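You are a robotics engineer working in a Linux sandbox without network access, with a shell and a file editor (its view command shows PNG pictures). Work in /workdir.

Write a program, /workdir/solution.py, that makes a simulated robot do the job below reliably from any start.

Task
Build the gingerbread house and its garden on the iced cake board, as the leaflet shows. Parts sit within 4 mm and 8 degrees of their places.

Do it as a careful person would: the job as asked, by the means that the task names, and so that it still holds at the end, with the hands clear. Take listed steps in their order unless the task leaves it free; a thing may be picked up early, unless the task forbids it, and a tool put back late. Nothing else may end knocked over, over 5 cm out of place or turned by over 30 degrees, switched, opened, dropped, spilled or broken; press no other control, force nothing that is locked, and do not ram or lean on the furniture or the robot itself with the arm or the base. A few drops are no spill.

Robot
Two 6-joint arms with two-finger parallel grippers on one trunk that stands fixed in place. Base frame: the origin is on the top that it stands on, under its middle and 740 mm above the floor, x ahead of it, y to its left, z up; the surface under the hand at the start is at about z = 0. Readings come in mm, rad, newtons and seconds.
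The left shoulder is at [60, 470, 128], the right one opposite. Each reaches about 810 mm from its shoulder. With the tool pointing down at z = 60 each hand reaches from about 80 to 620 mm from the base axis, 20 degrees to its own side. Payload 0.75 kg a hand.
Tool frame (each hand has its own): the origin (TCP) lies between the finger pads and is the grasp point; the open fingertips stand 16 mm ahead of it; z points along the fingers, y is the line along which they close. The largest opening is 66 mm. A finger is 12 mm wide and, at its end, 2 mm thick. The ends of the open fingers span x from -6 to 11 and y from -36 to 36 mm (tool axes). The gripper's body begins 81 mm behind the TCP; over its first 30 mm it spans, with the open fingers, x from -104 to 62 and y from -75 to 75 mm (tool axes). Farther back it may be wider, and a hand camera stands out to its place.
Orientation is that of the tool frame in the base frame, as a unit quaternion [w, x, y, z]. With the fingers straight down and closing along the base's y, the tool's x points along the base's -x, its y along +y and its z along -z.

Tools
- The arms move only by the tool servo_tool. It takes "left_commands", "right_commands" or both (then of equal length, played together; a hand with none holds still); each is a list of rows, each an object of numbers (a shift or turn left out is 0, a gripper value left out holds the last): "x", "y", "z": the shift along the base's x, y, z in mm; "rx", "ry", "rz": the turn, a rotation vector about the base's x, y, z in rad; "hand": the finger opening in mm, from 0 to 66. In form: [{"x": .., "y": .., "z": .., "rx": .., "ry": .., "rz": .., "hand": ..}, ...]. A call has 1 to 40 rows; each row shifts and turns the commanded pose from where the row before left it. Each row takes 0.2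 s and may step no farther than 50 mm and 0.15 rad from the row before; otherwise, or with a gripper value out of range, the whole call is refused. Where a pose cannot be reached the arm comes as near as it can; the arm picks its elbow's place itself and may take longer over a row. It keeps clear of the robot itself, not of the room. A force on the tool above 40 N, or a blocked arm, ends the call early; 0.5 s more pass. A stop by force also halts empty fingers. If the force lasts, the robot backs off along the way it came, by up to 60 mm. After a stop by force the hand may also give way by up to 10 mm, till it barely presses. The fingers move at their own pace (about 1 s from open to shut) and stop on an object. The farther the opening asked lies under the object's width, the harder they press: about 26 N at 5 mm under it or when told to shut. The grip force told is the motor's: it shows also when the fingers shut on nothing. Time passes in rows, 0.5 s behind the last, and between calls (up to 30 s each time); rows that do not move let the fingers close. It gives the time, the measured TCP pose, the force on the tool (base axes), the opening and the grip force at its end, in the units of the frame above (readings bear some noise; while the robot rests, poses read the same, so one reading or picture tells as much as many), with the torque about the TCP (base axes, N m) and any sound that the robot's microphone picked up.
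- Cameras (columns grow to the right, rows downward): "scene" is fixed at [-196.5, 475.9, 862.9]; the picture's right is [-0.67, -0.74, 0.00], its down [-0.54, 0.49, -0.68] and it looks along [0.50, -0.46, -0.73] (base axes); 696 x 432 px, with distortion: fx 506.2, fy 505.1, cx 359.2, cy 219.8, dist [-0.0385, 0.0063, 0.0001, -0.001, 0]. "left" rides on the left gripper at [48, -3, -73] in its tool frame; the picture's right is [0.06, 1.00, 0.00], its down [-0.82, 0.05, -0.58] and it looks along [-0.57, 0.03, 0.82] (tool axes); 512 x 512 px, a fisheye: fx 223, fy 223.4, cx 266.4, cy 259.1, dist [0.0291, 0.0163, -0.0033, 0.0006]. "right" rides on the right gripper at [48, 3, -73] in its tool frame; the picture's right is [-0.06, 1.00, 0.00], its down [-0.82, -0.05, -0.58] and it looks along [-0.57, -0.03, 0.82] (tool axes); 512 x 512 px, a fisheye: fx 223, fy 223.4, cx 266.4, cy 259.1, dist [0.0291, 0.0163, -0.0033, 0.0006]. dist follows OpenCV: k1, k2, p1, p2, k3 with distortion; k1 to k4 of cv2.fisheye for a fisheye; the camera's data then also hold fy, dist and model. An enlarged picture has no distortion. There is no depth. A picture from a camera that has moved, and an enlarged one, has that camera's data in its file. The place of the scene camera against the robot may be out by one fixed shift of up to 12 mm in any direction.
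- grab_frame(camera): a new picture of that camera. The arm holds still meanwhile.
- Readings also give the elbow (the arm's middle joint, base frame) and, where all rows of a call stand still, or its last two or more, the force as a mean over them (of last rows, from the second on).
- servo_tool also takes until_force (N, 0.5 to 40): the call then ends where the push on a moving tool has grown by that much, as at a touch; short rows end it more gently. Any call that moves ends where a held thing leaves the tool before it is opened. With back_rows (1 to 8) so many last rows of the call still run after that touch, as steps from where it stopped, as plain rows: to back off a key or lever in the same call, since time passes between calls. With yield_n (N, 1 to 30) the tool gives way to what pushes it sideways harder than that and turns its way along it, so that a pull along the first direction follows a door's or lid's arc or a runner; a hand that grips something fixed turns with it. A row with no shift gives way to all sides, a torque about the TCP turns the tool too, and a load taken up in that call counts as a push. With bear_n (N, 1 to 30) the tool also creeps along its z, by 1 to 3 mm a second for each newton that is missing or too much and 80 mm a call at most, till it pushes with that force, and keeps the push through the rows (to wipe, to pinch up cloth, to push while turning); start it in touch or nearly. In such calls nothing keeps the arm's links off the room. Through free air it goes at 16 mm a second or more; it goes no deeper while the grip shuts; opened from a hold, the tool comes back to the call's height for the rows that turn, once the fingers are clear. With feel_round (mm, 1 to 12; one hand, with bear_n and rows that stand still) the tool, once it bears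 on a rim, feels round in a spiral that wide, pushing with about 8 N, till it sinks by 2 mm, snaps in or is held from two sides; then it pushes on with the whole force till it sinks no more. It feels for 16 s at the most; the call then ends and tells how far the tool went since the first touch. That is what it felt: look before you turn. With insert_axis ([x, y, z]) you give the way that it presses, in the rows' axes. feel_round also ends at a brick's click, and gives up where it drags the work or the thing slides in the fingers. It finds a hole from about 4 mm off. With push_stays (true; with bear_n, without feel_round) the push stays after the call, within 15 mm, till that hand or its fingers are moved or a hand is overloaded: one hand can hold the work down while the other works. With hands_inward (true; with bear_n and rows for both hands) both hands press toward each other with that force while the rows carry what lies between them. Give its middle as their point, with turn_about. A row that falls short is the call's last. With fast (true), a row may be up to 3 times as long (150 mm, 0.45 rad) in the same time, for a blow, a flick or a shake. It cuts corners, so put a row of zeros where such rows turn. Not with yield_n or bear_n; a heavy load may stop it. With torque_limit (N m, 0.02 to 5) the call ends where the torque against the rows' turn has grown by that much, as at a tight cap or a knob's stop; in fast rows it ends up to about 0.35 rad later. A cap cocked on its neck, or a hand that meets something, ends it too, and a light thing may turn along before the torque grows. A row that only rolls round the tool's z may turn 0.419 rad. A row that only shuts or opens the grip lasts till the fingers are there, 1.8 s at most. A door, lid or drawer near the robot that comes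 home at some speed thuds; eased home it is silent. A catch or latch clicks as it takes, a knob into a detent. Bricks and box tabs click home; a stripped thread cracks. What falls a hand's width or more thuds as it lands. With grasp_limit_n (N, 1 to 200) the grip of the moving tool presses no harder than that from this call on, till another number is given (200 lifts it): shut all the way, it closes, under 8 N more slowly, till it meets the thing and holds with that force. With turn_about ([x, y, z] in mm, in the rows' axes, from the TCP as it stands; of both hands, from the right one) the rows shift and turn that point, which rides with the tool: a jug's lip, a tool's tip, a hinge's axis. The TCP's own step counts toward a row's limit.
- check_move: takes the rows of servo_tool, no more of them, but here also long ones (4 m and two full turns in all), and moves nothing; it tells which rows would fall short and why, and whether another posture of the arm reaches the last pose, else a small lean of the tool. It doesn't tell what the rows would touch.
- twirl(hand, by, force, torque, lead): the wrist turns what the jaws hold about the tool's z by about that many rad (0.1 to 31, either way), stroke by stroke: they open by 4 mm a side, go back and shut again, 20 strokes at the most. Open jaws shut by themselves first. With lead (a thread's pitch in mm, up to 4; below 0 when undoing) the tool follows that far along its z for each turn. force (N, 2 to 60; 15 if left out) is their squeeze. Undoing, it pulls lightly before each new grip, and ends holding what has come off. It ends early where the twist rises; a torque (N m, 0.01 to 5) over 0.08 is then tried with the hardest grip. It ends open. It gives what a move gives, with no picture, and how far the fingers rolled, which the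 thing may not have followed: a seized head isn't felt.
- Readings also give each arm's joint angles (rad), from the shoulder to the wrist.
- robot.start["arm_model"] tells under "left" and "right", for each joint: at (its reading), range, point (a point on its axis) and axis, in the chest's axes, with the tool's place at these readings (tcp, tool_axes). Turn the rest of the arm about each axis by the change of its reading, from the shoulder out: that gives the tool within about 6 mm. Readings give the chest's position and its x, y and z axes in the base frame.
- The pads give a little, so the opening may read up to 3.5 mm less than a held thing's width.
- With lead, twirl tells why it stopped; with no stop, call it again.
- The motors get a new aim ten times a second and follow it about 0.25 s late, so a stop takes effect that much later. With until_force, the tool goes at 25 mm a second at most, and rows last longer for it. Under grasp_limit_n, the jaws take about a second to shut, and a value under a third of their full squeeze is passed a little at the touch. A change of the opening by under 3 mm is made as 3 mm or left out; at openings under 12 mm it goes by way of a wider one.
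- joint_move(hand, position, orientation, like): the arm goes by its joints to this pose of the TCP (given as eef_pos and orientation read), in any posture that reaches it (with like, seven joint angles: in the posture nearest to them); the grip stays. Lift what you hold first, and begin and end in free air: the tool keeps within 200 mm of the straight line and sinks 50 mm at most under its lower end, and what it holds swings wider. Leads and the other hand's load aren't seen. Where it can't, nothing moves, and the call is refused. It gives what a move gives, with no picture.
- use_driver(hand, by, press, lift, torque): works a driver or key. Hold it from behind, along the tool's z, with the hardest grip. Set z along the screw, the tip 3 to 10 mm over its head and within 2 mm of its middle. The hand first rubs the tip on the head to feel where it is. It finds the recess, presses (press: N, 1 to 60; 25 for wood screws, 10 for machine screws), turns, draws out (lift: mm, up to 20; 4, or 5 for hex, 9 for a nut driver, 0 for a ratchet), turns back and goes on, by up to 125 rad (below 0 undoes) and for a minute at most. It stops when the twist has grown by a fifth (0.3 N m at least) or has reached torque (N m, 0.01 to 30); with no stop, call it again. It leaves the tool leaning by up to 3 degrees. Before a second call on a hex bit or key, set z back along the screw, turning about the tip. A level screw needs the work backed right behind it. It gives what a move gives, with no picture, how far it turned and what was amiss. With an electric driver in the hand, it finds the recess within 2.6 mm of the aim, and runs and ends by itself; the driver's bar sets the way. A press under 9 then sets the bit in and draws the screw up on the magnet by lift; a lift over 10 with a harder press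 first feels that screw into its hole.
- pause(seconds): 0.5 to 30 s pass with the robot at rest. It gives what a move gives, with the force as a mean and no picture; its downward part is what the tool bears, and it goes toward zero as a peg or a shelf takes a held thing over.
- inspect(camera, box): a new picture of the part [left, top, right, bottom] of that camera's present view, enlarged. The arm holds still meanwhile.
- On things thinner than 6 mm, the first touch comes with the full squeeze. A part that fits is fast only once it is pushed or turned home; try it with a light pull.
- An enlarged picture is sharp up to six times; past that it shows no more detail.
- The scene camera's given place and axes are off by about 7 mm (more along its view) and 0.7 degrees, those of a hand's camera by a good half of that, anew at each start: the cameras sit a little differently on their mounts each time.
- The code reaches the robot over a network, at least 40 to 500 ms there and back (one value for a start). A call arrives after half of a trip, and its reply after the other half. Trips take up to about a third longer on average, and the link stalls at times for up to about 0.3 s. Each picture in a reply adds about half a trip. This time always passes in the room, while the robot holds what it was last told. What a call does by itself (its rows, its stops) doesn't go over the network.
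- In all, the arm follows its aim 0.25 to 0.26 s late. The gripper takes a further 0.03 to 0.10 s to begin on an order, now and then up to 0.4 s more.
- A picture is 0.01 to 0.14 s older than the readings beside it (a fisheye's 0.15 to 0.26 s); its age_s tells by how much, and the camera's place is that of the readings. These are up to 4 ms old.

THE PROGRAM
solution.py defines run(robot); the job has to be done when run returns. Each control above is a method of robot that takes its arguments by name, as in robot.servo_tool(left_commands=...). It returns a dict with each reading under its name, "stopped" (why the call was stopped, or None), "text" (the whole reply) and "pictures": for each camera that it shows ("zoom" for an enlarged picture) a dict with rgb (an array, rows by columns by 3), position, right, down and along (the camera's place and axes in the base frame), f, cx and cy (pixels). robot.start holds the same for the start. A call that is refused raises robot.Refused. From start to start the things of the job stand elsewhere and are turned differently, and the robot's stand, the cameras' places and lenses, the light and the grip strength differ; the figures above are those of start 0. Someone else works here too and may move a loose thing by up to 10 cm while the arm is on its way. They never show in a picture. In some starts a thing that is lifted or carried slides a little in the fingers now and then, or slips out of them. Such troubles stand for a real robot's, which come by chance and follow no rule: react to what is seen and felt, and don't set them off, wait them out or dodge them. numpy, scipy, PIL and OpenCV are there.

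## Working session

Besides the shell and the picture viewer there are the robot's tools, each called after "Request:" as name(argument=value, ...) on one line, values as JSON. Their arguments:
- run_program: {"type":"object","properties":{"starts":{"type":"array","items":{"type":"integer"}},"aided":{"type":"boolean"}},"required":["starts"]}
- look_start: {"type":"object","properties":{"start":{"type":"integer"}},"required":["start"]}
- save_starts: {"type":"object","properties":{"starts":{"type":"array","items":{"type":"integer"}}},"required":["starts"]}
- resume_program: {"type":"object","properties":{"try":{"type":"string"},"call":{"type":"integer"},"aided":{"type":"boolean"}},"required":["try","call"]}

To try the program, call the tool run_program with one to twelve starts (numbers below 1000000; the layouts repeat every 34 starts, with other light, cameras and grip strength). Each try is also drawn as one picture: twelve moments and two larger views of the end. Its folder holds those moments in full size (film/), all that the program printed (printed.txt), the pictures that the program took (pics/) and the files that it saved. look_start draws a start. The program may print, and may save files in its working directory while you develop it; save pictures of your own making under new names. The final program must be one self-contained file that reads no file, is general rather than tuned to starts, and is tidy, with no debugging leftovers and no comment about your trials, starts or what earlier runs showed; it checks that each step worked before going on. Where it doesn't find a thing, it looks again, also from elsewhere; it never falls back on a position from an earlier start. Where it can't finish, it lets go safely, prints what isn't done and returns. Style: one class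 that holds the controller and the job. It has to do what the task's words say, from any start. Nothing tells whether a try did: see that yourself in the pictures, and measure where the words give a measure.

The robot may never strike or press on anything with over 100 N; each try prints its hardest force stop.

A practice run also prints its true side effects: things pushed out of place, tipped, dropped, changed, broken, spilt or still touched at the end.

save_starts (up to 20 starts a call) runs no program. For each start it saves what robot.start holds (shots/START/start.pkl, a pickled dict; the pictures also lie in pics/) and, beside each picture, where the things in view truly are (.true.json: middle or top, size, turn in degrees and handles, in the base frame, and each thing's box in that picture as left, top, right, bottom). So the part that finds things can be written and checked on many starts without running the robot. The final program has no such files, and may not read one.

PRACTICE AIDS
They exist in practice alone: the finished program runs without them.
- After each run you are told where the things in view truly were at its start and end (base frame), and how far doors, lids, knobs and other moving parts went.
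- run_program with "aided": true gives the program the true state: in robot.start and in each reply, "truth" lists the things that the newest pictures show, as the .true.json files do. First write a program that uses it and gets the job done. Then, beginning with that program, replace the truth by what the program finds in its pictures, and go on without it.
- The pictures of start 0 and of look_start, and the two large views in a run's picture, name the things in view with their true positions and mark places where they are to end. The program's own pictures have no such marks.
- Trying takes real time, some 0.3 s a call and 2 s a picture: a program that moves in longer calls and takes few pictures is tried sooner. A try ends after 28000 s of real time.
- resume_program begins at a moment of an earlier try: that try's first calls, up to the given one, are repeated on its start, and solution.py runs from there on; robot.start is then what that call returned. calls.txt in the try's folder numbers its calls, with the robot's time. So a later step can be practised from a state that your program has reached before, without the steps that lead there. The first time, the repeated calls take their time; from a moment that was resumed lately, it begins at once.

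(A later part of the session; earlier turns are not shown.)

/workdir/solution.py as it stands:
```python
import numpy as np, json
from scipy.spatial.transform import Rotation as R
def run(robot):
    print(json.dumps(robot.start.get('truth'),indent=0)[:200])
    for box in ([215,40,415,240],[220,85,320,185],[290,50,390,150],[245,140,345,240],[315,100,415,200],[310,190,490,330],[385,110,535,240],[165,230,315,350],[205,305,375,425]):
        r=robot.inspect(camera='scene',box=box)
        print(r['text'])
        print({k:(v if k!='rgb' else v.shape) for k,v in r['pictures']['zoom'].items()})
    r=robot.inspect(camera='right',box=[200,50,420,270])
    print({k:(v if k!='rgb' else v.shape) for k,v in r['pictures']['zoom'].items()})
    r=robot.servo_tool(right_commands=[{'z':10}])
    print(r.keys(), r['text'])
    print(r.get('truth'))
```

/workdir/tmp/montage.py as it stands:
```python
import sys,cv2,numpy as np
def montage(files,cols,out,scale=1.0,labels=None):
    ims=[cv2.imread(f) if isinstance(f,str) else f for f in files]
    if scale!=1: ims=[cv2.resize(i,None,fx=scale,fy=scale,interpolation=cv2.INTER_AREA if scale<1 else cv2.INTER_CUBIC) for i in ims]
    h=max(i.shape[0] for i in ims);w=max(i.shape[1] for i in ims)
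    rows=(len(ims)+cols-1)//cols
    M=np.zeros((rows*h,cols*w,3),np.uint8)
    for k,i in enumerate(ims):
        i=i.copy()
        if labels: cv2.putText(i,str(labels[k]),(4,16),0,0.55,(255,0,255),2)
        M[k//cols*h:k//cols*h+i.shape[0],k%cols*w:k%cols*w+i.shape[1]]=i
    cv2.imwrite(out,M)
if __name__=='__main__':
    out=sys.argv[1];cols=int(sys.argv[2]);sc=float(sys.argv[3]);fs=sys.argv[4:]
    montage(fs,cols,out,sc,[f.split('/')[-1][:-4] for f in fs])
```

Request:
run_program(starts=[0], aided=true)

```text
start 0: the program ran to its end; ended at 6 s after 11 calls; force stops 0; side effects: none; picture: runs/003_start0/film.png
truly, at the start (base frame, mm): iced cake board middle [264.0, -55.0, 15.0], turned -174.0 degrees; doorway gable middle [425.0, 342.0, 64.0], turned -90.0 degrees; gingerbread wall middle [360.0, 342.0, 40.0], turned -90.0 degrees; gingerbread roof middle [245.0, 342.0, 22.0], turned -90.0 degrees; window gable middle [425.0, 198.0, 64.0], turned -90.0 degrees; gingerbread wall middle [360.0, 198.0, 40.0], turned -90.0 degrees; gingerbread roof middle [202.0, 189.0, 22.0], turned -134.0 degrees; split-top tree biscuit middle [359.0, -252.0, 41.0], turned -88.0 degrees; pointed tree biscuit middle [424.0, -250.0, 46.0], turned -88.0 degrees; gingerbread fence middle [285.0, -258.0, 27.0], turned -88.0 degrees; candy cane middle [366.0, -443.0, 46.0], turned -88.0 degrees; split-top tree biscuit middle [363.0, -342.0, 41.0], turned -88.0 degrees; pointed tree biscuit middle [427.0, -340.0, 46.0], turned -88.0 degrees; gingerbread fence middle [288.0, -353.0, 27.0], turned -88.0 degrees; candy cane middle [431.0, -441.0, 46.0], turned -88.0 degrees; chocolate door biscuit middle [214.0, -257.0, 32.0], turned -88.0 degrees
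truly, at the end (base frame, mm): iced cake board middle [264.0, -55.0, 15.0], turned -174.0 degrees; doorway gable middle [425.0, 342.0, 64.0], turned -90.0 degrees; gingerbread wall middle [360.0, 342.0, 40.0], turned -90.0 degrees; gingerbread roof middle [245.0, 342.0, 22.0], turned -90.0 degrees; window gable middle [425.0, 198.0, 64.0], turned -90.0 degrees; gingerbread wall middle [360.0, 198.0, 40.0], turned -90.0 degrees; gingerbread roof middle [202.0, 189.0, 22.0], turned -134.0 degrees; split-top tree biscuit middle [359.0, -252.0, 41.0], turned -88.0 degrees; pointed tree biscuit middle [424.0, -250.0, 46.0], turned -88.0 degrees; gingerbread fence middle [285.0, -258.0, 27.0], turned -88.0 degrees; candy cane middle [366.0, -443.0, 46.0], turned -88.0 degrees; split-top tree biscuit middle [363.0, -342.0, 41.0], turned -88.0 degrees; pointed tree biscuit middle [427.0, -340.0, 46.0], turned -88.0 degrees; gingerbread fence middle [288.0, -353.0, 27.0], turned -88.0 degrees; candy cane middle [431.0, -441.0, 46.0], turned -88.0 degrees; chocolate door biscuit middle [214.0, -257.0, 32.0], turned -88.0 degrees
ht_elbow: [48.1, -473.1, 434.1]
right joints allow a turn about the tool's z of: [2.793, -3.142]
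chest position: [-0.1, 0.0, 128.0]
chest axes: [[1.0, 0.0, 0.0], [0.0, 1.0, 0.0], [0.0, 0.0, 1.0]]
[{'name': 'iced cake board', 'centre': [264.0, -55.0, 15.0], 'size': [276.0, 236.0, 30.0], 'yaw': -174.0, 'tilt': 0, 'foot_top_z': [0.0, 30.0]}, {'name': 'doorway gable', 'centre': [425.0, 342.0, 64.0], 'size': [129.0, 7.0, 108.0], 'yaw': -90.0, 'tilt': 0, 'foot_top_z': [10.0, 118.0]}, {'name': 'gingerbread wall', 'centre': [360.0, 342.0, 40.0], 'size': [116.0, 7.0, 60.0], 'yaw': -90.0, 'tilt': 0, 'foot_top_z': [10.0, 70.0]}, {'name': 'gingerbread roof', 'centre': [245.0, 342.0, 22.0], 'size': [116.0, 84.0, 24.0], 'yaw': -90.0, 'tilt': 0, 'foot_top_z': [10.0, 35.0]}, {'name': 'window gable', 'centre': [425.0, 198.0, 64.0], 'size': [129.0, 7.0, 108.0], 'yaw': -90.0, 'tilt': 0, 'foot_top_z': [10.0, 118.0]}, {'name': 'gingerbread wall', 'centre': [360.0, 198.0, 40.0], 'size': [116.0, 7.0, 60.0], 'yaw': -90.0, 'tilt': 0, 'foot_top_z': [10.0, 70.0]}, {'name': 'gingerbread roof', 'centre': [202.0, 189.0, 22.0], 'size': [116.0, 84.0, 24.0], 'yaw': -134.0, 'tilt': 0, 'foot_top_z': [10.0, 35.0]}, {'name': 'split-top tree biscuit', 'centre': [359.0, -252.0, 41.0], 'size': [54.0, 7.0, 62.0], 'yaw': -88.0, 'tilt': 0, 'foot_top_z': [10.0, 72.0]}, {'name': 'pointed tree biscuit', 'centre': [424.0, -250.0, 46.0], 'size': [54.0, 7.0, 72.0], 'yaw': -88.0, 'tilt': 0, 'foot_top_z': [10.0, 82.0]}, {'name': 'gingerbread fence', 'centre': [285.0, -258.0, 27.0], 'size': [64.0, 7.0, 34.0], 'yaw': -88.0, 'tilt': 0, 'foot_top_z': [10.0, 44.0]}, {'name': 'candy cane', 'centre': [366.0, -443.0, 46.0], 'size': [32.0, 8.0, 72.0], 'yaw': -88.0, 'tilt': 2, 'foot_top_z': [9.0, 83.0]}, {'name': 'split-top tree biscuit', 'centre': [363.0, -342.0, 41.0], 'size': [54.0, 7.0, 62.0], 'yaw': -88.0, 'tilt': 0, 'foot_top_z':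 [10.0, 72.0]}, {'name': 'pointed tree biscuit', 'centre': [427.0, -340.0, 46.0], 'size': [54.0, 7.0, 72.0], 'yaw': -88.0, 'tilt': 0, 'foot_top_z': [10.0, 82.0]}, {'name': 'gingerbread fence', 'centre': [288.0, -353.0, 27.0], 'size': [64.0, 7.0, 34.0], 'yaw': -88.0, 'tilt': 0, 'foot_top_z': [10.0, 44.0]}, {'name': 'candy cane', 'centre': [431.0, -441.0, 46.0], 'size': [32.0, 8.0, 72.0], 'yaw': -88.0, 'tilt': 2, 'foot_top_z': [9.0, 83.0]}, {'name': 'chocolate door biscuit', 'centre': [214.0, -257.0, 32.0], 'size': [24.0, 7.0, 44.0], 'yaw': -88.0, 'tilt': 0, 'foot_top_z': [10.0, 54.0]}]
```

```bash
cd /workdir; ls -R runs/003_start0; cut -c1-700 runs/003_start0/printed.txt | head -60; cat runs/003_start0/calls.txt
```

```text
runs/003_start0:
calls.txt
film
film.png
pics
printed.txt
solution.py

runs/003_start0/film:
00_0s.png
01_0s.png
02_0s.png
03_6s.png
04_6s.png
05_6s.png
06_6s.png
07_6s.png
08_6s.png
09_6s.png
10_6s.png
11_6s.png

runs/003_start0/pics:
000_left.json
000_left.png
000_right.json
000_right.png
000_scene.json
000_scene.png
001_zoom.json
001_zoom.png
002_zoom.json
002_zoom.png
003_zoom.json
003_zoom.png
004_zoom.json
004_zoom.png
005_zoom.json
005_zoom.png
006_zoom.json
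006_zoom.png
007_zoom.json
007_zoom.png
008_zoom.json
008_zoom.png
009_zoom.json
009_zoom.png
010_zoom.json
010_zoom.png
[
{
"name": "iced cake board",
"centre": [
264.0,
-55.0,
15.0
],
"size": [
276.0,
236.0,
30.0
],
"yaw": -174.0,
"tilt": 0,
"foot_top_z": [
0.0,
30.0
]
},
{
"name": "doorway gable",
"centre": [
425.0,

2.15 times; it has an f, cx and cy of its own
{'position': array([-196.5,  475.9,  862.9]), 'right': array([-0.6742, -0.7385,  0.    ]), 'down': array([-0.5393,  0.4923, -0.6832]), 'along': array([ 0.5046, -0.4606, -0.7302]), 'f': 1089.1, 'cx': 443.7, 'cy': 390.4, 'age_s': 0.078, 'rgb': (434, 696, 3)}
4.30 times; it has an f, cx and cy of its own
{'position': array([-196.5,  475.9,  862.9]), 'right': array([-0.6742, -0.7385,  0.    ]), 'down': array([-0.5393,  0.4923, -0.6832]), 'along': array([ 0.5046, -0.4606, -0.7302]), 'f': 2178.2, 'cx': 733.2, 'cy': 584.2, 'age_s': 0.035, 'rgb': (434, 696, 3)}
4.30 times; it has an f, cx and cy of its own
{'position': array([-196.5,  475.9,  862.9]), 'right': array([-0.6742, -0.7385,  0.    ]), 'down': array([-0.5393,  0.4923, -0.6832]), 'along': array([ 0.5046, -0.4606, -0.7302]), 'f': 2176.4, 'cx': 430.7, 'cy': 735.1, 'age_s': 0.079, 'rgb': (434, 696, 3)}
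4.32 times; it has an f, cx and cy of its own
{'position': array([-196.5,  475.9,  862.9]), 'right': array([-0.6742, -0.7385,  0.    ]), 'down': array([-0.5393,  0.4923, -0.6832]), 'along': array([ 0.5046, -0.4606, -0.7302]), 'f': 2187.4, 'cx': 625.9, 'cy': 346.5, 'age_s': 0.046, 'rgb': (434, 696, 3)}
4.32 times; it has an f, cx and cy of its own
{'position': array([-196.5,  475.9,  862.9]), 'right': array([-0.6742, -0.7385,  0.    ]), 'down': array([-0.5393,  0.4923, -0.6832]), 'along': array([ 0.5046, -0.4606, -0.7302]), 'f': 2185.5, 'cx': 322.6, 'cy': 519.8, 'age_s': 0.077, 'rgb': (434, 696, 3)}
3.08 times; it has an f, cx and cy of its own
{'position': array([-196.5,  475.9,  862.9]), 'right': array([-0.6742, -0.7385,  0.    ]), 'down': array([-0.5393,  0.4923, -0.6832]), 'along': array([ 0.5046, -0.4606, -0.7302]), 'f': 1559.2, 'cx': 221.2, 'cy': 92.2, 'age_s': 0.064, 'rgb': (434, 696, 3)}
3.31 times; it has an f, cx and cy of its own
{'position': array([-196.5,  475.9,  862.9]), 'right': array([-0.6742, -0.7385,  0.    ]), 'down': array([-0.5393,  0.4923, -0.6832]), 'along': array([ 0.5046, -0.4606, -0.7302]), 'f': 1675.2, 'cx': 12.1, 'cy': 366.7, 'age_s': 0.098, 'rgb': (434, 696, 3)}
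3.58 times; it has an f, cx and cy of its own
{'position': array([-196.5,  475.9,  862.9]), 'right': array([-0.6742, -0.7385,  0.    ]), 'down': array([-0.5393,  0.4923, -0.6832]), 'along': array([ 0.5046, -0.4606, -0.7302]), 'f': 1812.4, 'cx': 777.1, 'cy': -36.6, 'age_s': 0.055, 'rgb': (434, 696, 3)}
3.56 times; it has an f, cx and cy of its own
{'position': array([-196.5,  475.9,  862.9]), 'right': array([-0.6742, -0.7385,  0.    ]), 'down': array([-0.5393,  0.4923, -0.6832]), 'along': array([ 0.5046, -0.4606, -0.7302]), 'f': 1801.1, 'cx': 596.1, 'cy': -304.2, 'age_s': 0.062, 'rgb': (434, 696, 3)}
{'position': array([ 288. , -400.2,  350. ]), 'right': array([ 0.0601,  0.9982, -0.0027]), 'down': array([ 0.8202, -0.0478,  0.5701]), 'along': array([ 0.5689, -0.0364, -0.8216]), 'f': 311.1, 'cx': 139.4, 'cy': 494.1, 'age_s': 0.167, 'rgb': (512, 512, 3)}
dict_keys(['stopped', 'text', 'clock', 'left_eef_pos', 'left_orientation', 'left_ft_force', 'left_wrist_torque', 'left_width', 'left_grasp_force', 'left_joint angles', 'left_elbow', 'right_eef_pos', 'right_orientation', 'right_ft_force', 'right_wrist_torque', 'right_width', 'right_grasp_force', 'right_joint angles', 'right_elbow', "right joints allow a turn about the tool's z of", 'chest position', 'chest axes', 'truth', 'pictures']) clock: 6.1
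left_eef_pos: [396.3, 469.3, 271.1]
left_orientation: [-0.005, 0.0, 1.0, 0.001]
left_ft_force: [-2.7, 0.5, -1.3]
left_wrist_torque: [0.01, -0.22, 0.01]
left_width: 66.1
left_grasp_force: 0.0
left_joint angles: [0.003, -0.061, 0.0, 1.497, -0.002, 1.716, 0.002]
left_elbow: [101.0, 469.9, 431.0]
right_eef_pos: [334.1, -403.3, 286.1]
right_orientation: [-0.002, 0.0, 1.0, -0.002]
right_ft_force: [-7.4, -2.6, -7.8]
right_wrist_torque: [0.1, -0.35, 0.02]
right_width: 66.1
right_grasp_force: 0.1
right_joint angles: [0.239, -0.237, 0.0, 1.634, -0.002, 1.751, 0.239]
1 0.2 s inspect
2 0.7 s inspect
3 1.2 s inspect
4 1.7 s inspect
5 2.4 s inspect
6 2.9 s inspect
7 3.4 s inspect
8 3.9 s inspect
9 4.4 s inspect
10 4.9 s inspect
11 6.1 s servo_tool
```

View /workdir/runs/003_start0/film.png

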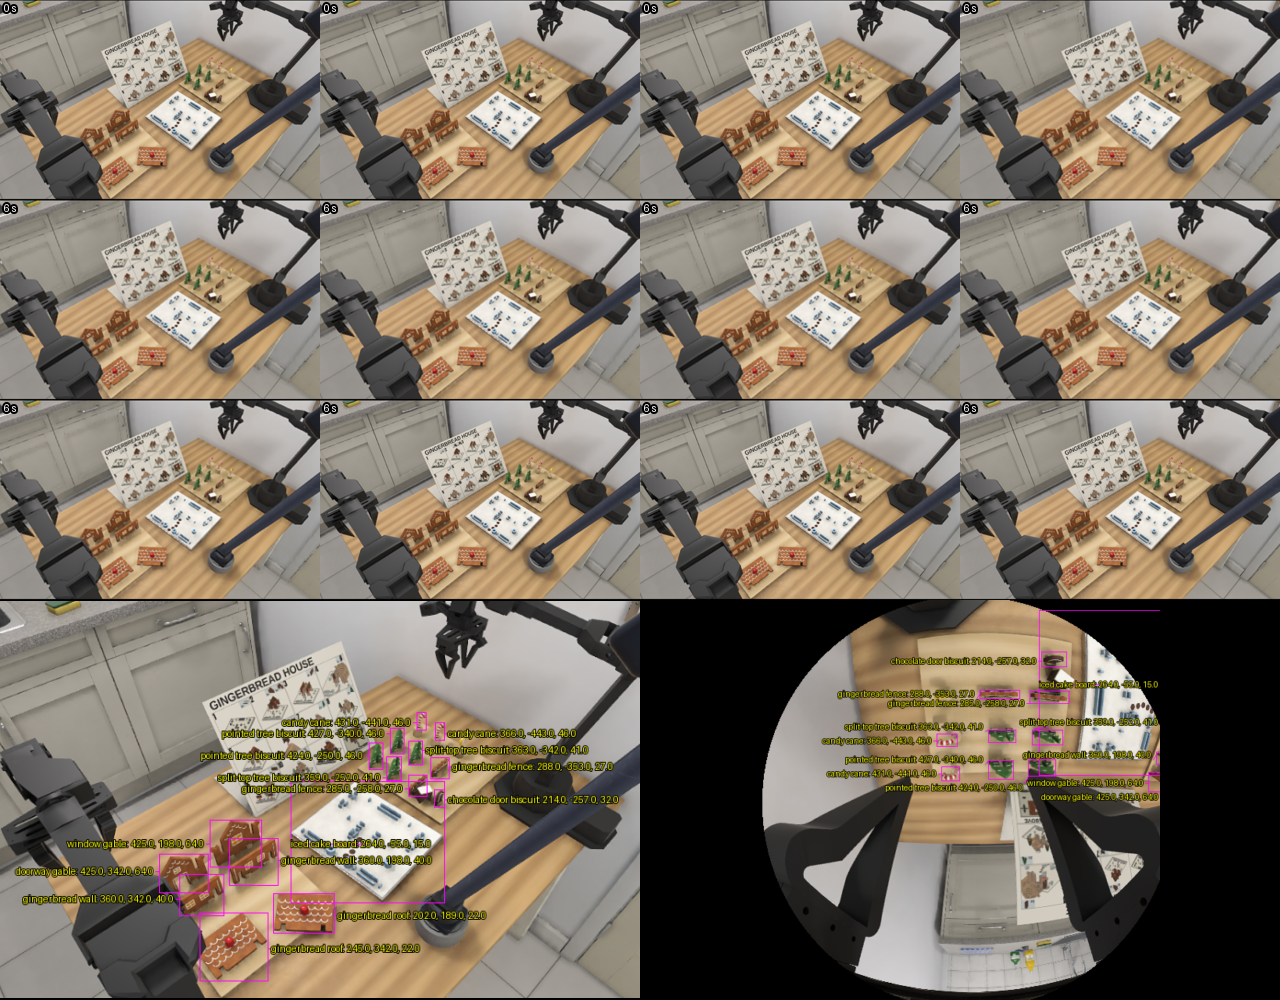

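```bash
cd /workdir; python3 tmp/montage.py tmp/a.png 2 1.4 runs/003_start0/pics/00[2345]_zoom.png; python3 tmp/montage.py tmp/b.png 2 1.4 runs/003_start0/pics/00[6789]_zoom.png
```

```text
(no output)
```

View /workdir/tmp/a.png

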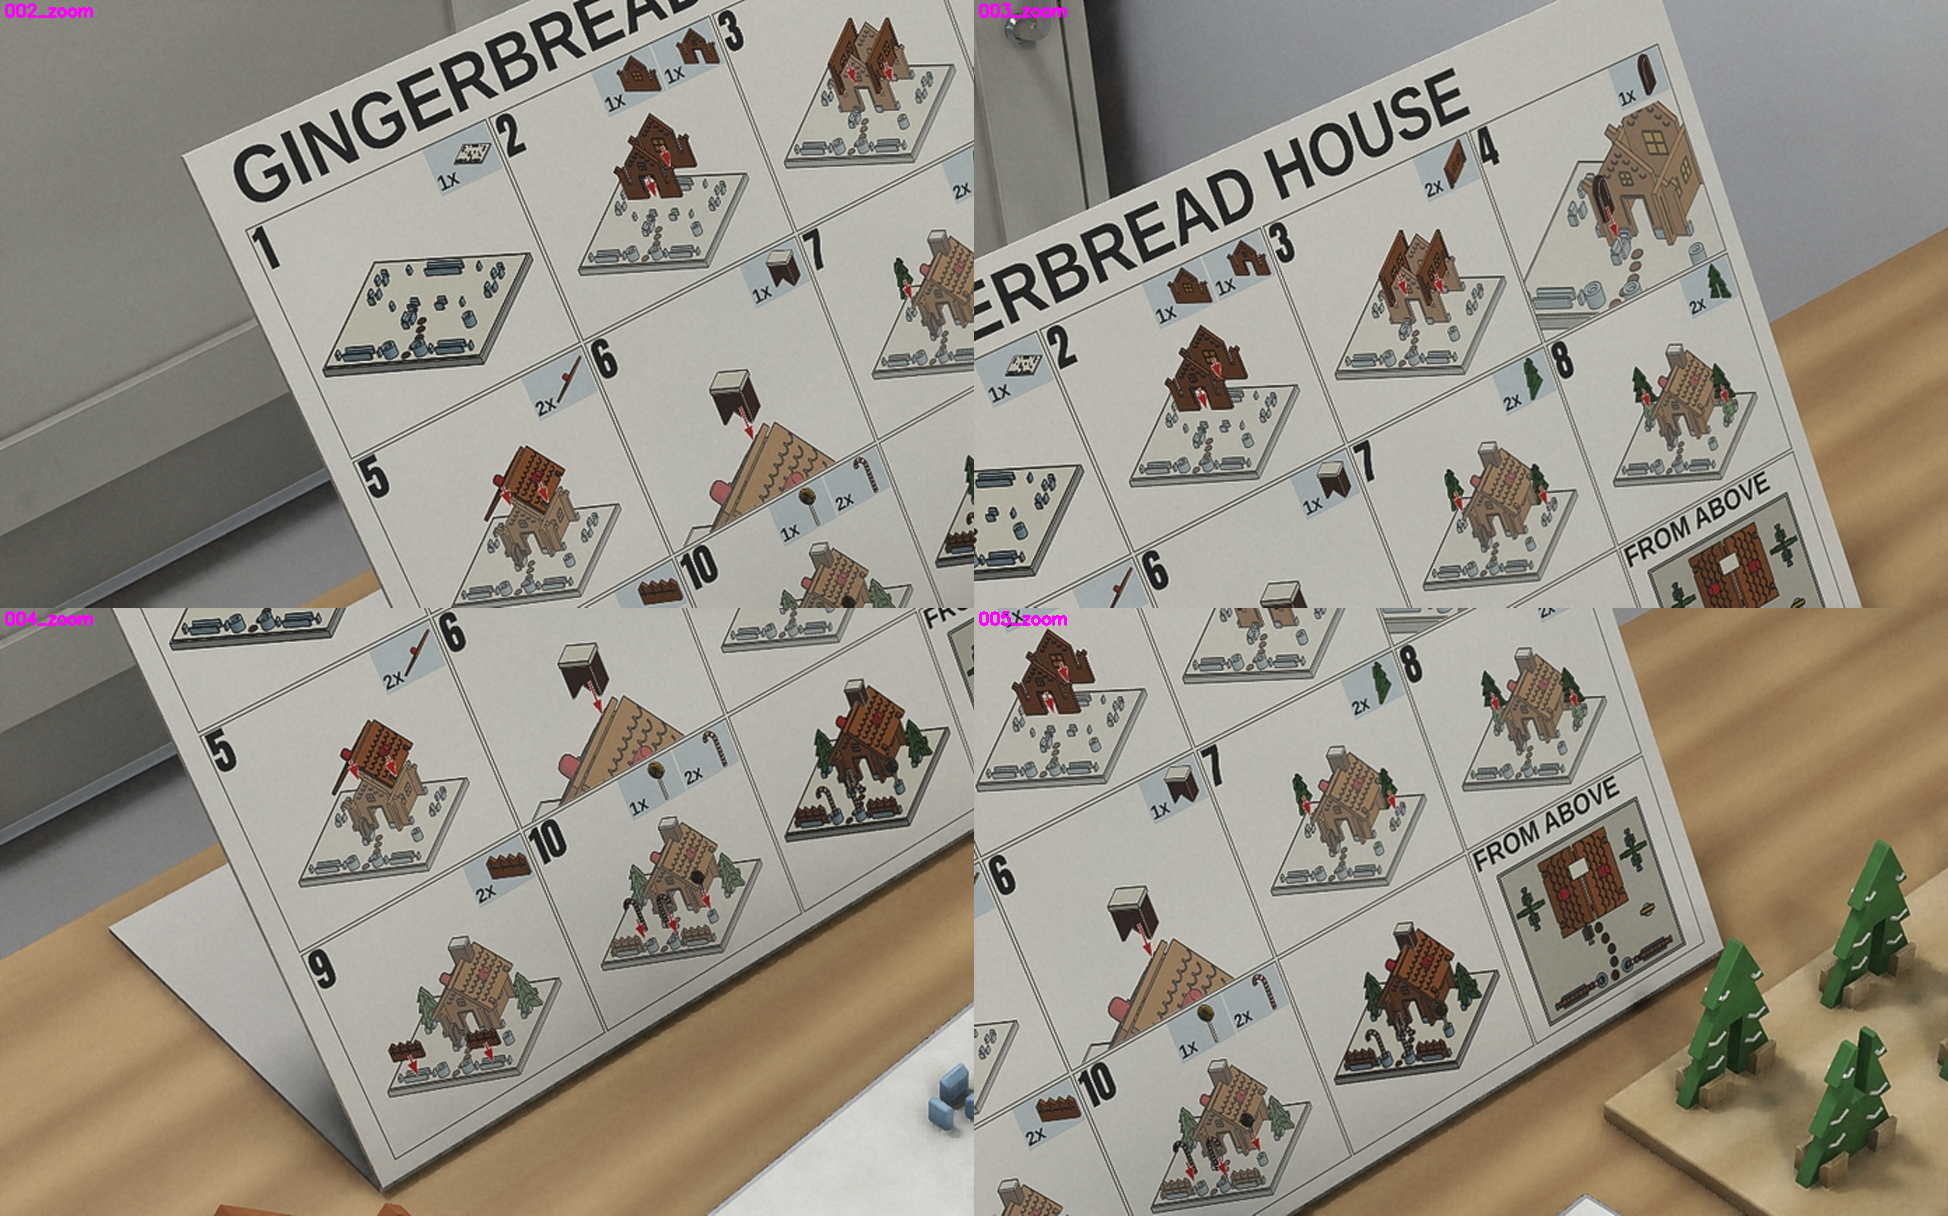

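View /workdir/tmp/b.png

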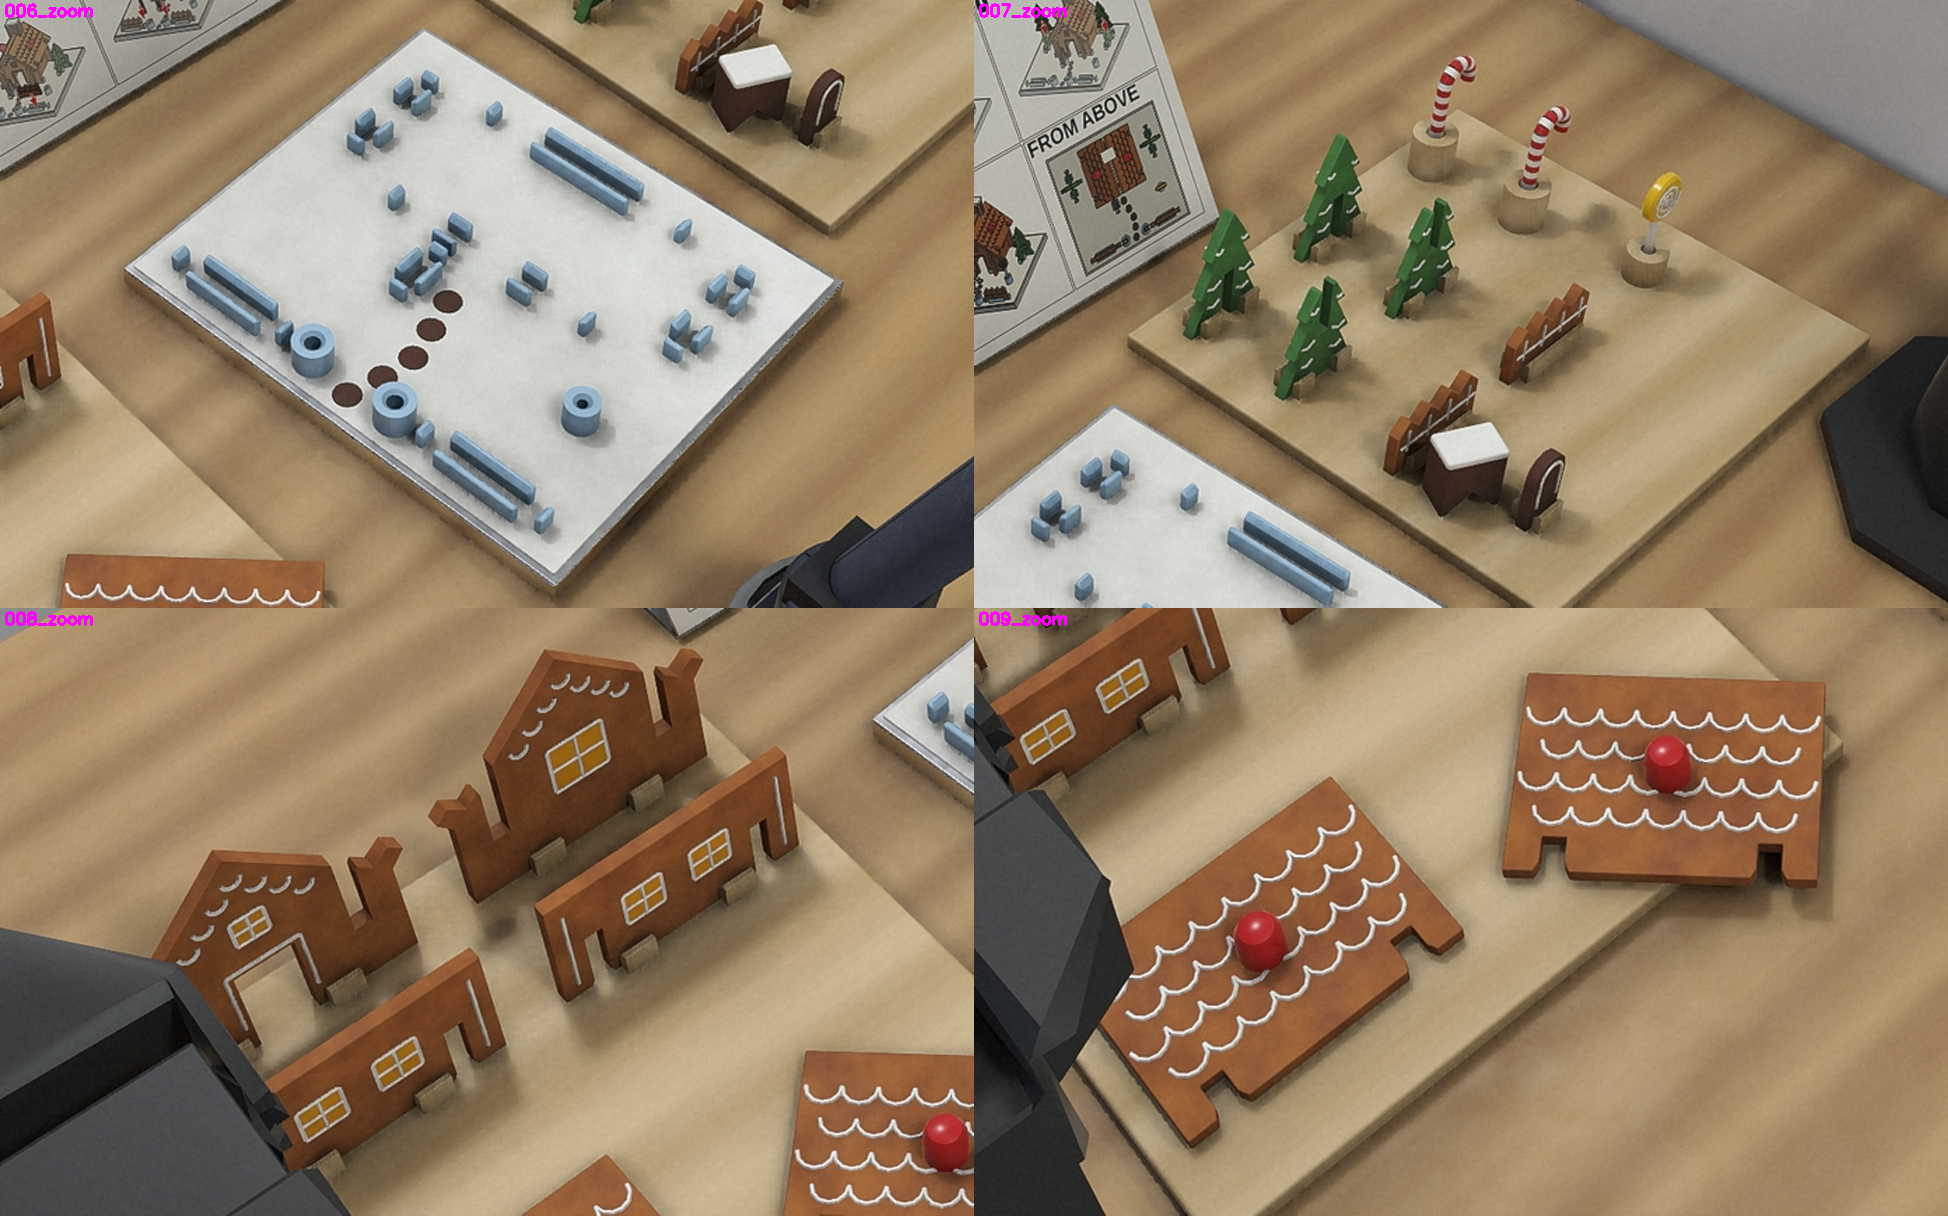

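```bash
cd /workdir; mkdir -p dev; cat > dev/cam.py <<'E'
import numpy as np, cv2, json, pickle
def load(path):
    p=json.load(open(path[:-4]+'.json')); p={k:(np.array(v) if isinstance(v,list) else v) for k,v in p.items()}
    p['rgb']=cv2.imread(path)[:,:,::-1].copy(); return p
def pose(p):
    T=np.eye(4); M=np.stack([p['right'],p['down'],p['along']],1); u,_,v=np.linalg.svd(M); T[:3,:3]=u@v; T[:3,3]=p['position']; return T
def proj(p,P,T=None):
    T=pose(p) if T is None else T
    c=(np.asarray(P,float)-T[:3,3])@T[:3,:3]
    m=p.get('model'); fy=p.get('fy',p['f'])
    if m=='fisheye':
        r=np.hypot(c[...,0],c[...,1]); th=np.arctan2(r,c[...,2]); k=p['dist']
        d=th*(1+k[0]*th**2+k[1]*th**4+k[2]*th**6+k[3]*th**8)/np.maximum(r,1e-9); x=c[...,0]*d; y=c[...,1]*d
    else:
        x=c[...,0]/c[...,2]; y=c[...,1]/c[...,2]
        if m=='radial':
            k=p['dist']; r2=x*x+y*y; s=1+k[0]*r2+k[1]*r2**2+k[4]*r2**3
            x,y=x*s+2*k[2]*x*y+k[3]*(r2+2*x*x), y*s+k[2]*(r2+2*y*y)+2*k[3]*x*y
    return np.stack([p['f']*x+p['cx'],fy*y+p['cy']],-1)
def ray(p,uv,T=None):
    T=pose(p) if T is None else T
    uv=np.asarray(uv,float).reshape(-1,1,2); K=np.array([[p['f'],0,p['cx']],[0,p.get('fy',p['f']),p['cy']],[0,0,1]])
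    m=p.get('model')
    n=cv2.fisheye.undistortPoints(uv,K,np.array(p['dist'],float)) if m=='fisheye' else cv2.undistortPoints(uv,K,np.array(p.get('dist',[0,0,0,0]),float))
    d=np.c_[n[:,0],np.ones(len(n))]@T[:3,:3].T
    return T[:3,3],d/np.linalg.norm(d,axis=1,keepdims=True)
def onz(p,uv,z,T=None):
    o,d=ray(p,uv,T); return o+d*((z-o[2])/d[:,2:])
E
cd dev; python3 -c "
from cam import *
p=load('../runs/003_start0/pics/004_zoom.png')
print(onz(p,[[383/1.4,(1192-608)/1.4],[110/1.4,(931-608)/1.4]],0))
p=load('../runs/003_start0/pics/005_zoom.png')
print(onz(p,[[(1722-974)/1.4,(955-608)/1.4]],0))
p=load('../runs/003_start0/pics/002_zoom.png')
for z in (200,220,240,260): print(onz(p,[[183/1.4,157/1.4]],z))
"
cd ..; python3 -c "
import sys; sys.path.insert(0,'tmp')
from montage import *
montage([f'shots/{i}/pics/000_scene.png' for i in (10,13,14,16,17,19)],3,'tmp/m1.png',1,(10,13,14,16,17,19))"
```

```text
[[4.86873093e+02 1.02233228e+02 0.00000000e+00]
 [6.76077723e+02 1.00572170e+02 1.13686838e-13]]
[[ 4.80750773e+02 -3.17739645e+02 -1.13686838e-13]]
[[723.52026001  62.50515169 200.        ]]
[[695.76282269  74.97746572 220.        ]]
[[668.00538536  87.44977974 240.        ]]
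[[640.24794804  99.92209376 260.        ]]
```

View /workdir/tmp/m1.png

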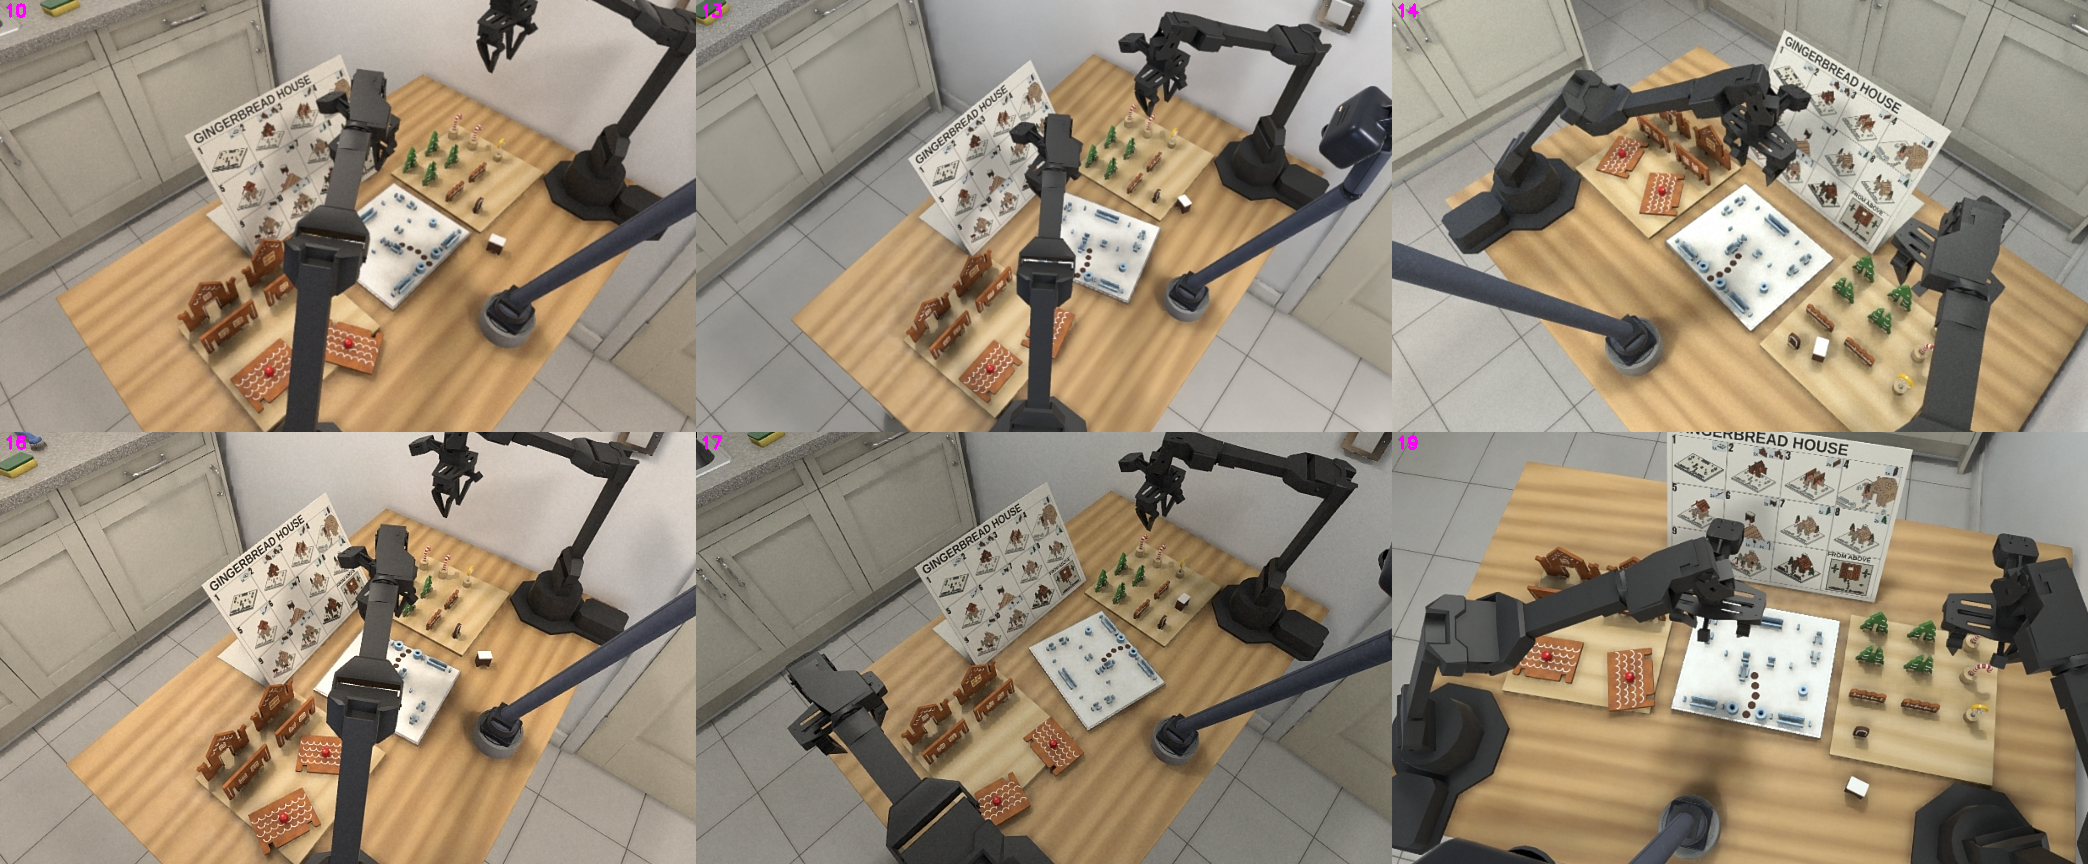

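```bash
cd /workdir; cat > dev/explib.py <<'E'
import numpy as np, json, time
from scipy.spatial.transform import Rotation as R
np.set_printoptions(precision=2,suppress=True,linewidth=160)
DOWN=np.array([[-1.,0,0],[0,1,0],[0,0,-1]])
def rz(a): return R.from_euler('z',a,degrees=True).as_matrix()
def ry(a): return R.from_euler('y',a,degrees=True).as_matrix()
def rx(a): return R.from_euler('x',a,degrees=True).as_matrix()
class X:
    def __init__(s,robot):
        s.r=robot; s.last=robot.start
        s.cmd={h:s.read(h) for h in('left','right')}
    def read(s,h):
        q=s.last[h+'_orientation']; return np.array(s.last[h+'_eef_pos'],float),R.from_quat(list(q[1:])+[q[0]]).as_matrix()
    def move(s,h,p,M=None,hand=None,step=40,rot=0.13,hold=1,**kw):
        p0,M0=s.cmd[h]; M=M0 if M is None else M; p=np.array(p,float)
        dv=R.from_matrix(M@M0.T).as_rotvec(); n=int(max(1,np.ceil(np.linalg.norm(p-p0)/step),np.ceil(np.linalg.norm(dv)/rot)))
        row=dict(zip(('x','y','z','rx','ry','rz'),map(float,np.r_[p-p0,dv]/n)))
        if hand is not None: row['hand']=hand
        s.last=s.r.servo_tool(**{h+'_commands':[row]*n+[{}]*hold},**kw); s.cmd[h]=(p,M)
        q,N=s.read(h)
        print(h,'cmd',p,'err',q-p,np.degrees(R.from_matrix(N@M.T).as_rotvec()),'F',s.last[h+'_ft_force'],'w',s.last[h+'_width'],s.last['stopped'],np.array(s.last[h+'_joint angles']))
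    def aim(s,h,cam,target,up=20,hand=None):
        cam=np.array(cam,float); d=np.array(target,float)-cam
        yaw=np.degrees(np.arctan2(d[1],d[0])); pitch=np.degrees(np.arctan2(np.hypot(d[0],d[1]),-d[2]))+up-35
        M=rz(yaw)@ry(-pitch)@DOWN
        s.move(h,cam-M@np.array([48,0,-73.]),M,hand=hand)
    def shot(s,c):
        r=s.r.grab_frame(camera=c); s.pic=r['pictures'][c]; return s.pic
    def px(s,p,P):
        c=np.stack([p['right'],p['down'],p['along']])@(np.array(P,float)-p['position'])
        if p.get('model')=='fisheye':
            r=np.hypot(c[0],c[1]); th=np.arctan2(r,c[2]); k=p['dist']; d=th*(1+k[0]*th**2+k[1]*th**4+k[2]*th**6)/r
        else: d=1/c[2]
        return np.array([p['cx']+p['f']*c[0]*d,p['cy']+p['f']*c[1]*d])
    def zoom(s,c,P,half):
        u=s.px(s.pic,P); H,W=s.pic['rgb'].shape[:2]
        u=np.clip(u,half,[W-half-1,H-half-1])
        return s.r.inspect(camera=c,box=[int(u[0]-half),int(u[1]-half),int(u[0]+half),int(u[1]+half)])
E
cat dev/explib.py - > solution.py <<'E'
def leaf(col,row):
    t=(row+0.5)*0.29+0.03
    return np.array([484+156*t,102-(col+0.5)*100-10,260*t])
def run(robot):
    x=X(robot); n=np.array([-0.857,0,0.514])
    for col,row in ((3,0),(2,0),(1,0),(1,1),(0,1),(2,1),(3,1),(3,2),(2,2),(1,2)):
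        P=leaf(col,row)
        x.aim('right',P+n*200+[0,-40 if col<3 else 0,60],P)
        x.shot('right')
        x.zoom('right',P,62)
    x.move('right',[330,-300,300],DOWN)
E
```

```text
(no output)
```

Request:
run_program(starts=[0], aided=true)

```text
start 0: the program ran to its end; ended at 30 s after 31 calls; force stops 0; side effects: none; picture: runs/004_start0/film.png
truly, at the start (base frame, mm): iced cake board middle [264.0, -55.0, 15.0], turned -174.0 degrees; doorway gable middle [425.0, 342.0, 64.0], turned -90.0 degrees; gingerbread wall middle [360.0, 342.0, 40.0], turned -90.0 degrees; gingerbread roof middle [245.0, 342.0, 22.0], turned -90.0 degrees; window gable middle [425.0, 198.0, 64.0], turned -90.0 degrees; gingerbread wall middle [360.0, 198.0, 40.0], turned -90.0 degrees; gingerbread roof middle [202.0, 189.0, 22.0], turned -134.0 degrees; split-top tree biscuit middle [359.0, -252.0, 41.0], turned -88.0 degrees; pointed tree biscuit middle [424.0, -250.0, 46.0], turned -88.0 degrees; gingerbread fence middle [285.0, -258.0, 27.0], turned -88.0 degrees; candy cane middle [366.0, -443.0, 46.0], turned -88.0 degrees; split-top tree biscuit middle [363.0, -342.0, 41.0], turned -88.0 degrees; pointed tree biscuit middle [427.0, -340.0, 46.0], turned -88.0 degrees; gingerbread fence middle [288.0, -353.0, 27.0], turned -88.0 degrees; candy cane middle [431.0, -441.0, 46.0], turned -88.0 degrees; chocolate door biscuit middle [214.0, -257.0, 32.0], turned -88.0 degrees
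truly, at the end (base frame, mm): iced cake board middle [264.0, -55.0, 15.0], turned -174.0 degrees; doorway gable middle [425.0, 342.0, 64.0], turned -90.0 degrees; gingerbread wall middle [360.0, 342.0, 40.0], turned -90.0 degrees; gingerbread roof middle [245.0, 342.0, 22.0], turned -90.0 degrees; window gable middle [425.0, 198.0, 64.0], turned -90.0 degrees; gingerbread wall middle [360.0, 198.0, 40.0], turned -90.0 degrees; gingerbread roof middle [202.0, 189.0, 22.0], turned -134.0 degrees; split-top tree biscuit middle [359.0, -252.0, 41.0], turned -88.0 degrees; pointed tree biscuit middle [424.0, -250.0, 46.0], turned -88.0 degrees; gingerbread fence middle [285.0, -258.0, 27.0], turned -88.0 degrees; candy cane middle [366.0, -443.0, 46.0], turned -88.0 degrees; split-top tree biscuit middle [363.0, -342.0, 41.0], turned -88.0 degrees; pointed tree biscuit middle [427.0, -340.0, 46.0], turned -88.0 degrees; gingerbread fence middle [288.0, -353.0, 27.0], turned -88.0 degrees; candy cane middle [431.0, -441.0, 46.0], turned -88.0 degrees; chocolate door biscuit middle [214.0, -257.0, 32.0], turned -88.0 degrees
right cmd [ 418.95 -258.    171.1 ] err [-1.35 -0.3   3.5 ] [ 0.39 -0.43 -0.13] F [0.5, -0.6, 4.4] w 66.1 None [ 0.7  -0.06  0.    1.93 -0.45  0.88  0.92]
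right cmd [ 417.36 -179.92  172.15] err [-2.96 -3.88 -2.15] [-0.22  0.08 -0.41] F [-7.5, -7.3, -1.7] w 66.1 None [ 0.81  0.06  0.    1.8  -0.41  0.85  0.79]
right cmd [417.36 -79.92 172.15] err [-1.16 -2.68 -3.65] [-0.33 -0.08  0.04] F [-6.3, -12.4, -3.9] w 66.1 None [ 0.96  0.31  0.    1.45 -0.45  0.99  0.91]
right cmd [462.6  -79.92 247.55] err [-1.8   0.92 -3.65] [-0.38 -0.19  0.25] F [-11.7, -13.0, -6.7] w 66.1 None [ 0.89  0.41  0.    1.05 -0.36  1.24  0.7 ]
right cmd [462.6   20.08 247.55] err [  0.3  -22.38  -6.05] [-0.3  -0.07 -0.07] F [-4.9, -6.9, -1.1] w 66.1 None [ 0.98  0.86  0.    0.25 -0.38  1.6   0.65]
right cmd [ 462.6  -179.92  247.55] err [  2.   -19.78 -14.75] [-1.21  1.25  0.07] F [10.8, 10.2, 5.5] w 66.1 None [ 0.69  0.12  0.    1.5  -0.28  1.05  0.53]
right cmd [ 464.19 -258.    246.5 ] err [  4.31 -18.5  -10.3 ] [-0.57  0.98  0.32] F [10.1, 7.5, 1.8] w 66.1 None [ 0.56  0.02  0.    1.62 -0.32  1.07  0.65]
right cmd [ 509.43 -258.    321.9 ] err [ -0.73 -21.9   -2.6 ] [-0.14  0.04  0.08] F [-11.9, -5.9, -9.5] w 66.1 None [ 0.5   0.15  0.    1.18 -0.26  1.33  0.5 ]
right cmd [ 507.84 -179.92  322.95] err [  0.56 -24.08  -4.15] [-0.05 -0.01 -0.13] F [-12.1, -9.2, -10.1] w 66.1 None [ 0.61  0.26  0.    1.03 -0.21  1.33  0.38]
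right cmd [507.84 -79.92 322.95] err [  1.56 -23.38  -4.45] [0.01 0.11 0.02] F [-8.4, -8.8, -4.9] w 66.1 None [ 0.78  0.69  0.    0.29 -0.28  1.67  0.45]
right cmd [ 330. -300.  300.] err [  3.7 -19.5  -6. ] [-0.46  0.   -0.11] F [9.4, 6.1, 3.9] w 66.1 None [ 0.51 -0.13  0.    1.5  -0.01  1.78  0.51]
```

```bash
cd /workdir; ls runs/004_start0/pics/*zoom.png; python3 tmp/montage.py tmp/a.png 3 1.25 $(ls runs/004_start0/pics/*zoom.png | sed -n '1,7p;9,10p')
```

```text
runs/004_start0/pics/003_zoom.png
runs/004_start0/pics/006_zoom.png
runs/004_start0/pics/010_zoom.png
runs/004_start0/pics/013_zoom.png
runs/004_start0/pics/017_zoom.png
runs/004_start0/pics/021_zoom.png
runs/004_start0/pics/024_zoom.png
runs/004_start0/pics/028_zoom.png
runs/004_start0/pics/031_zoom.png
runs/004_start0/pics/035_zoom.png
```

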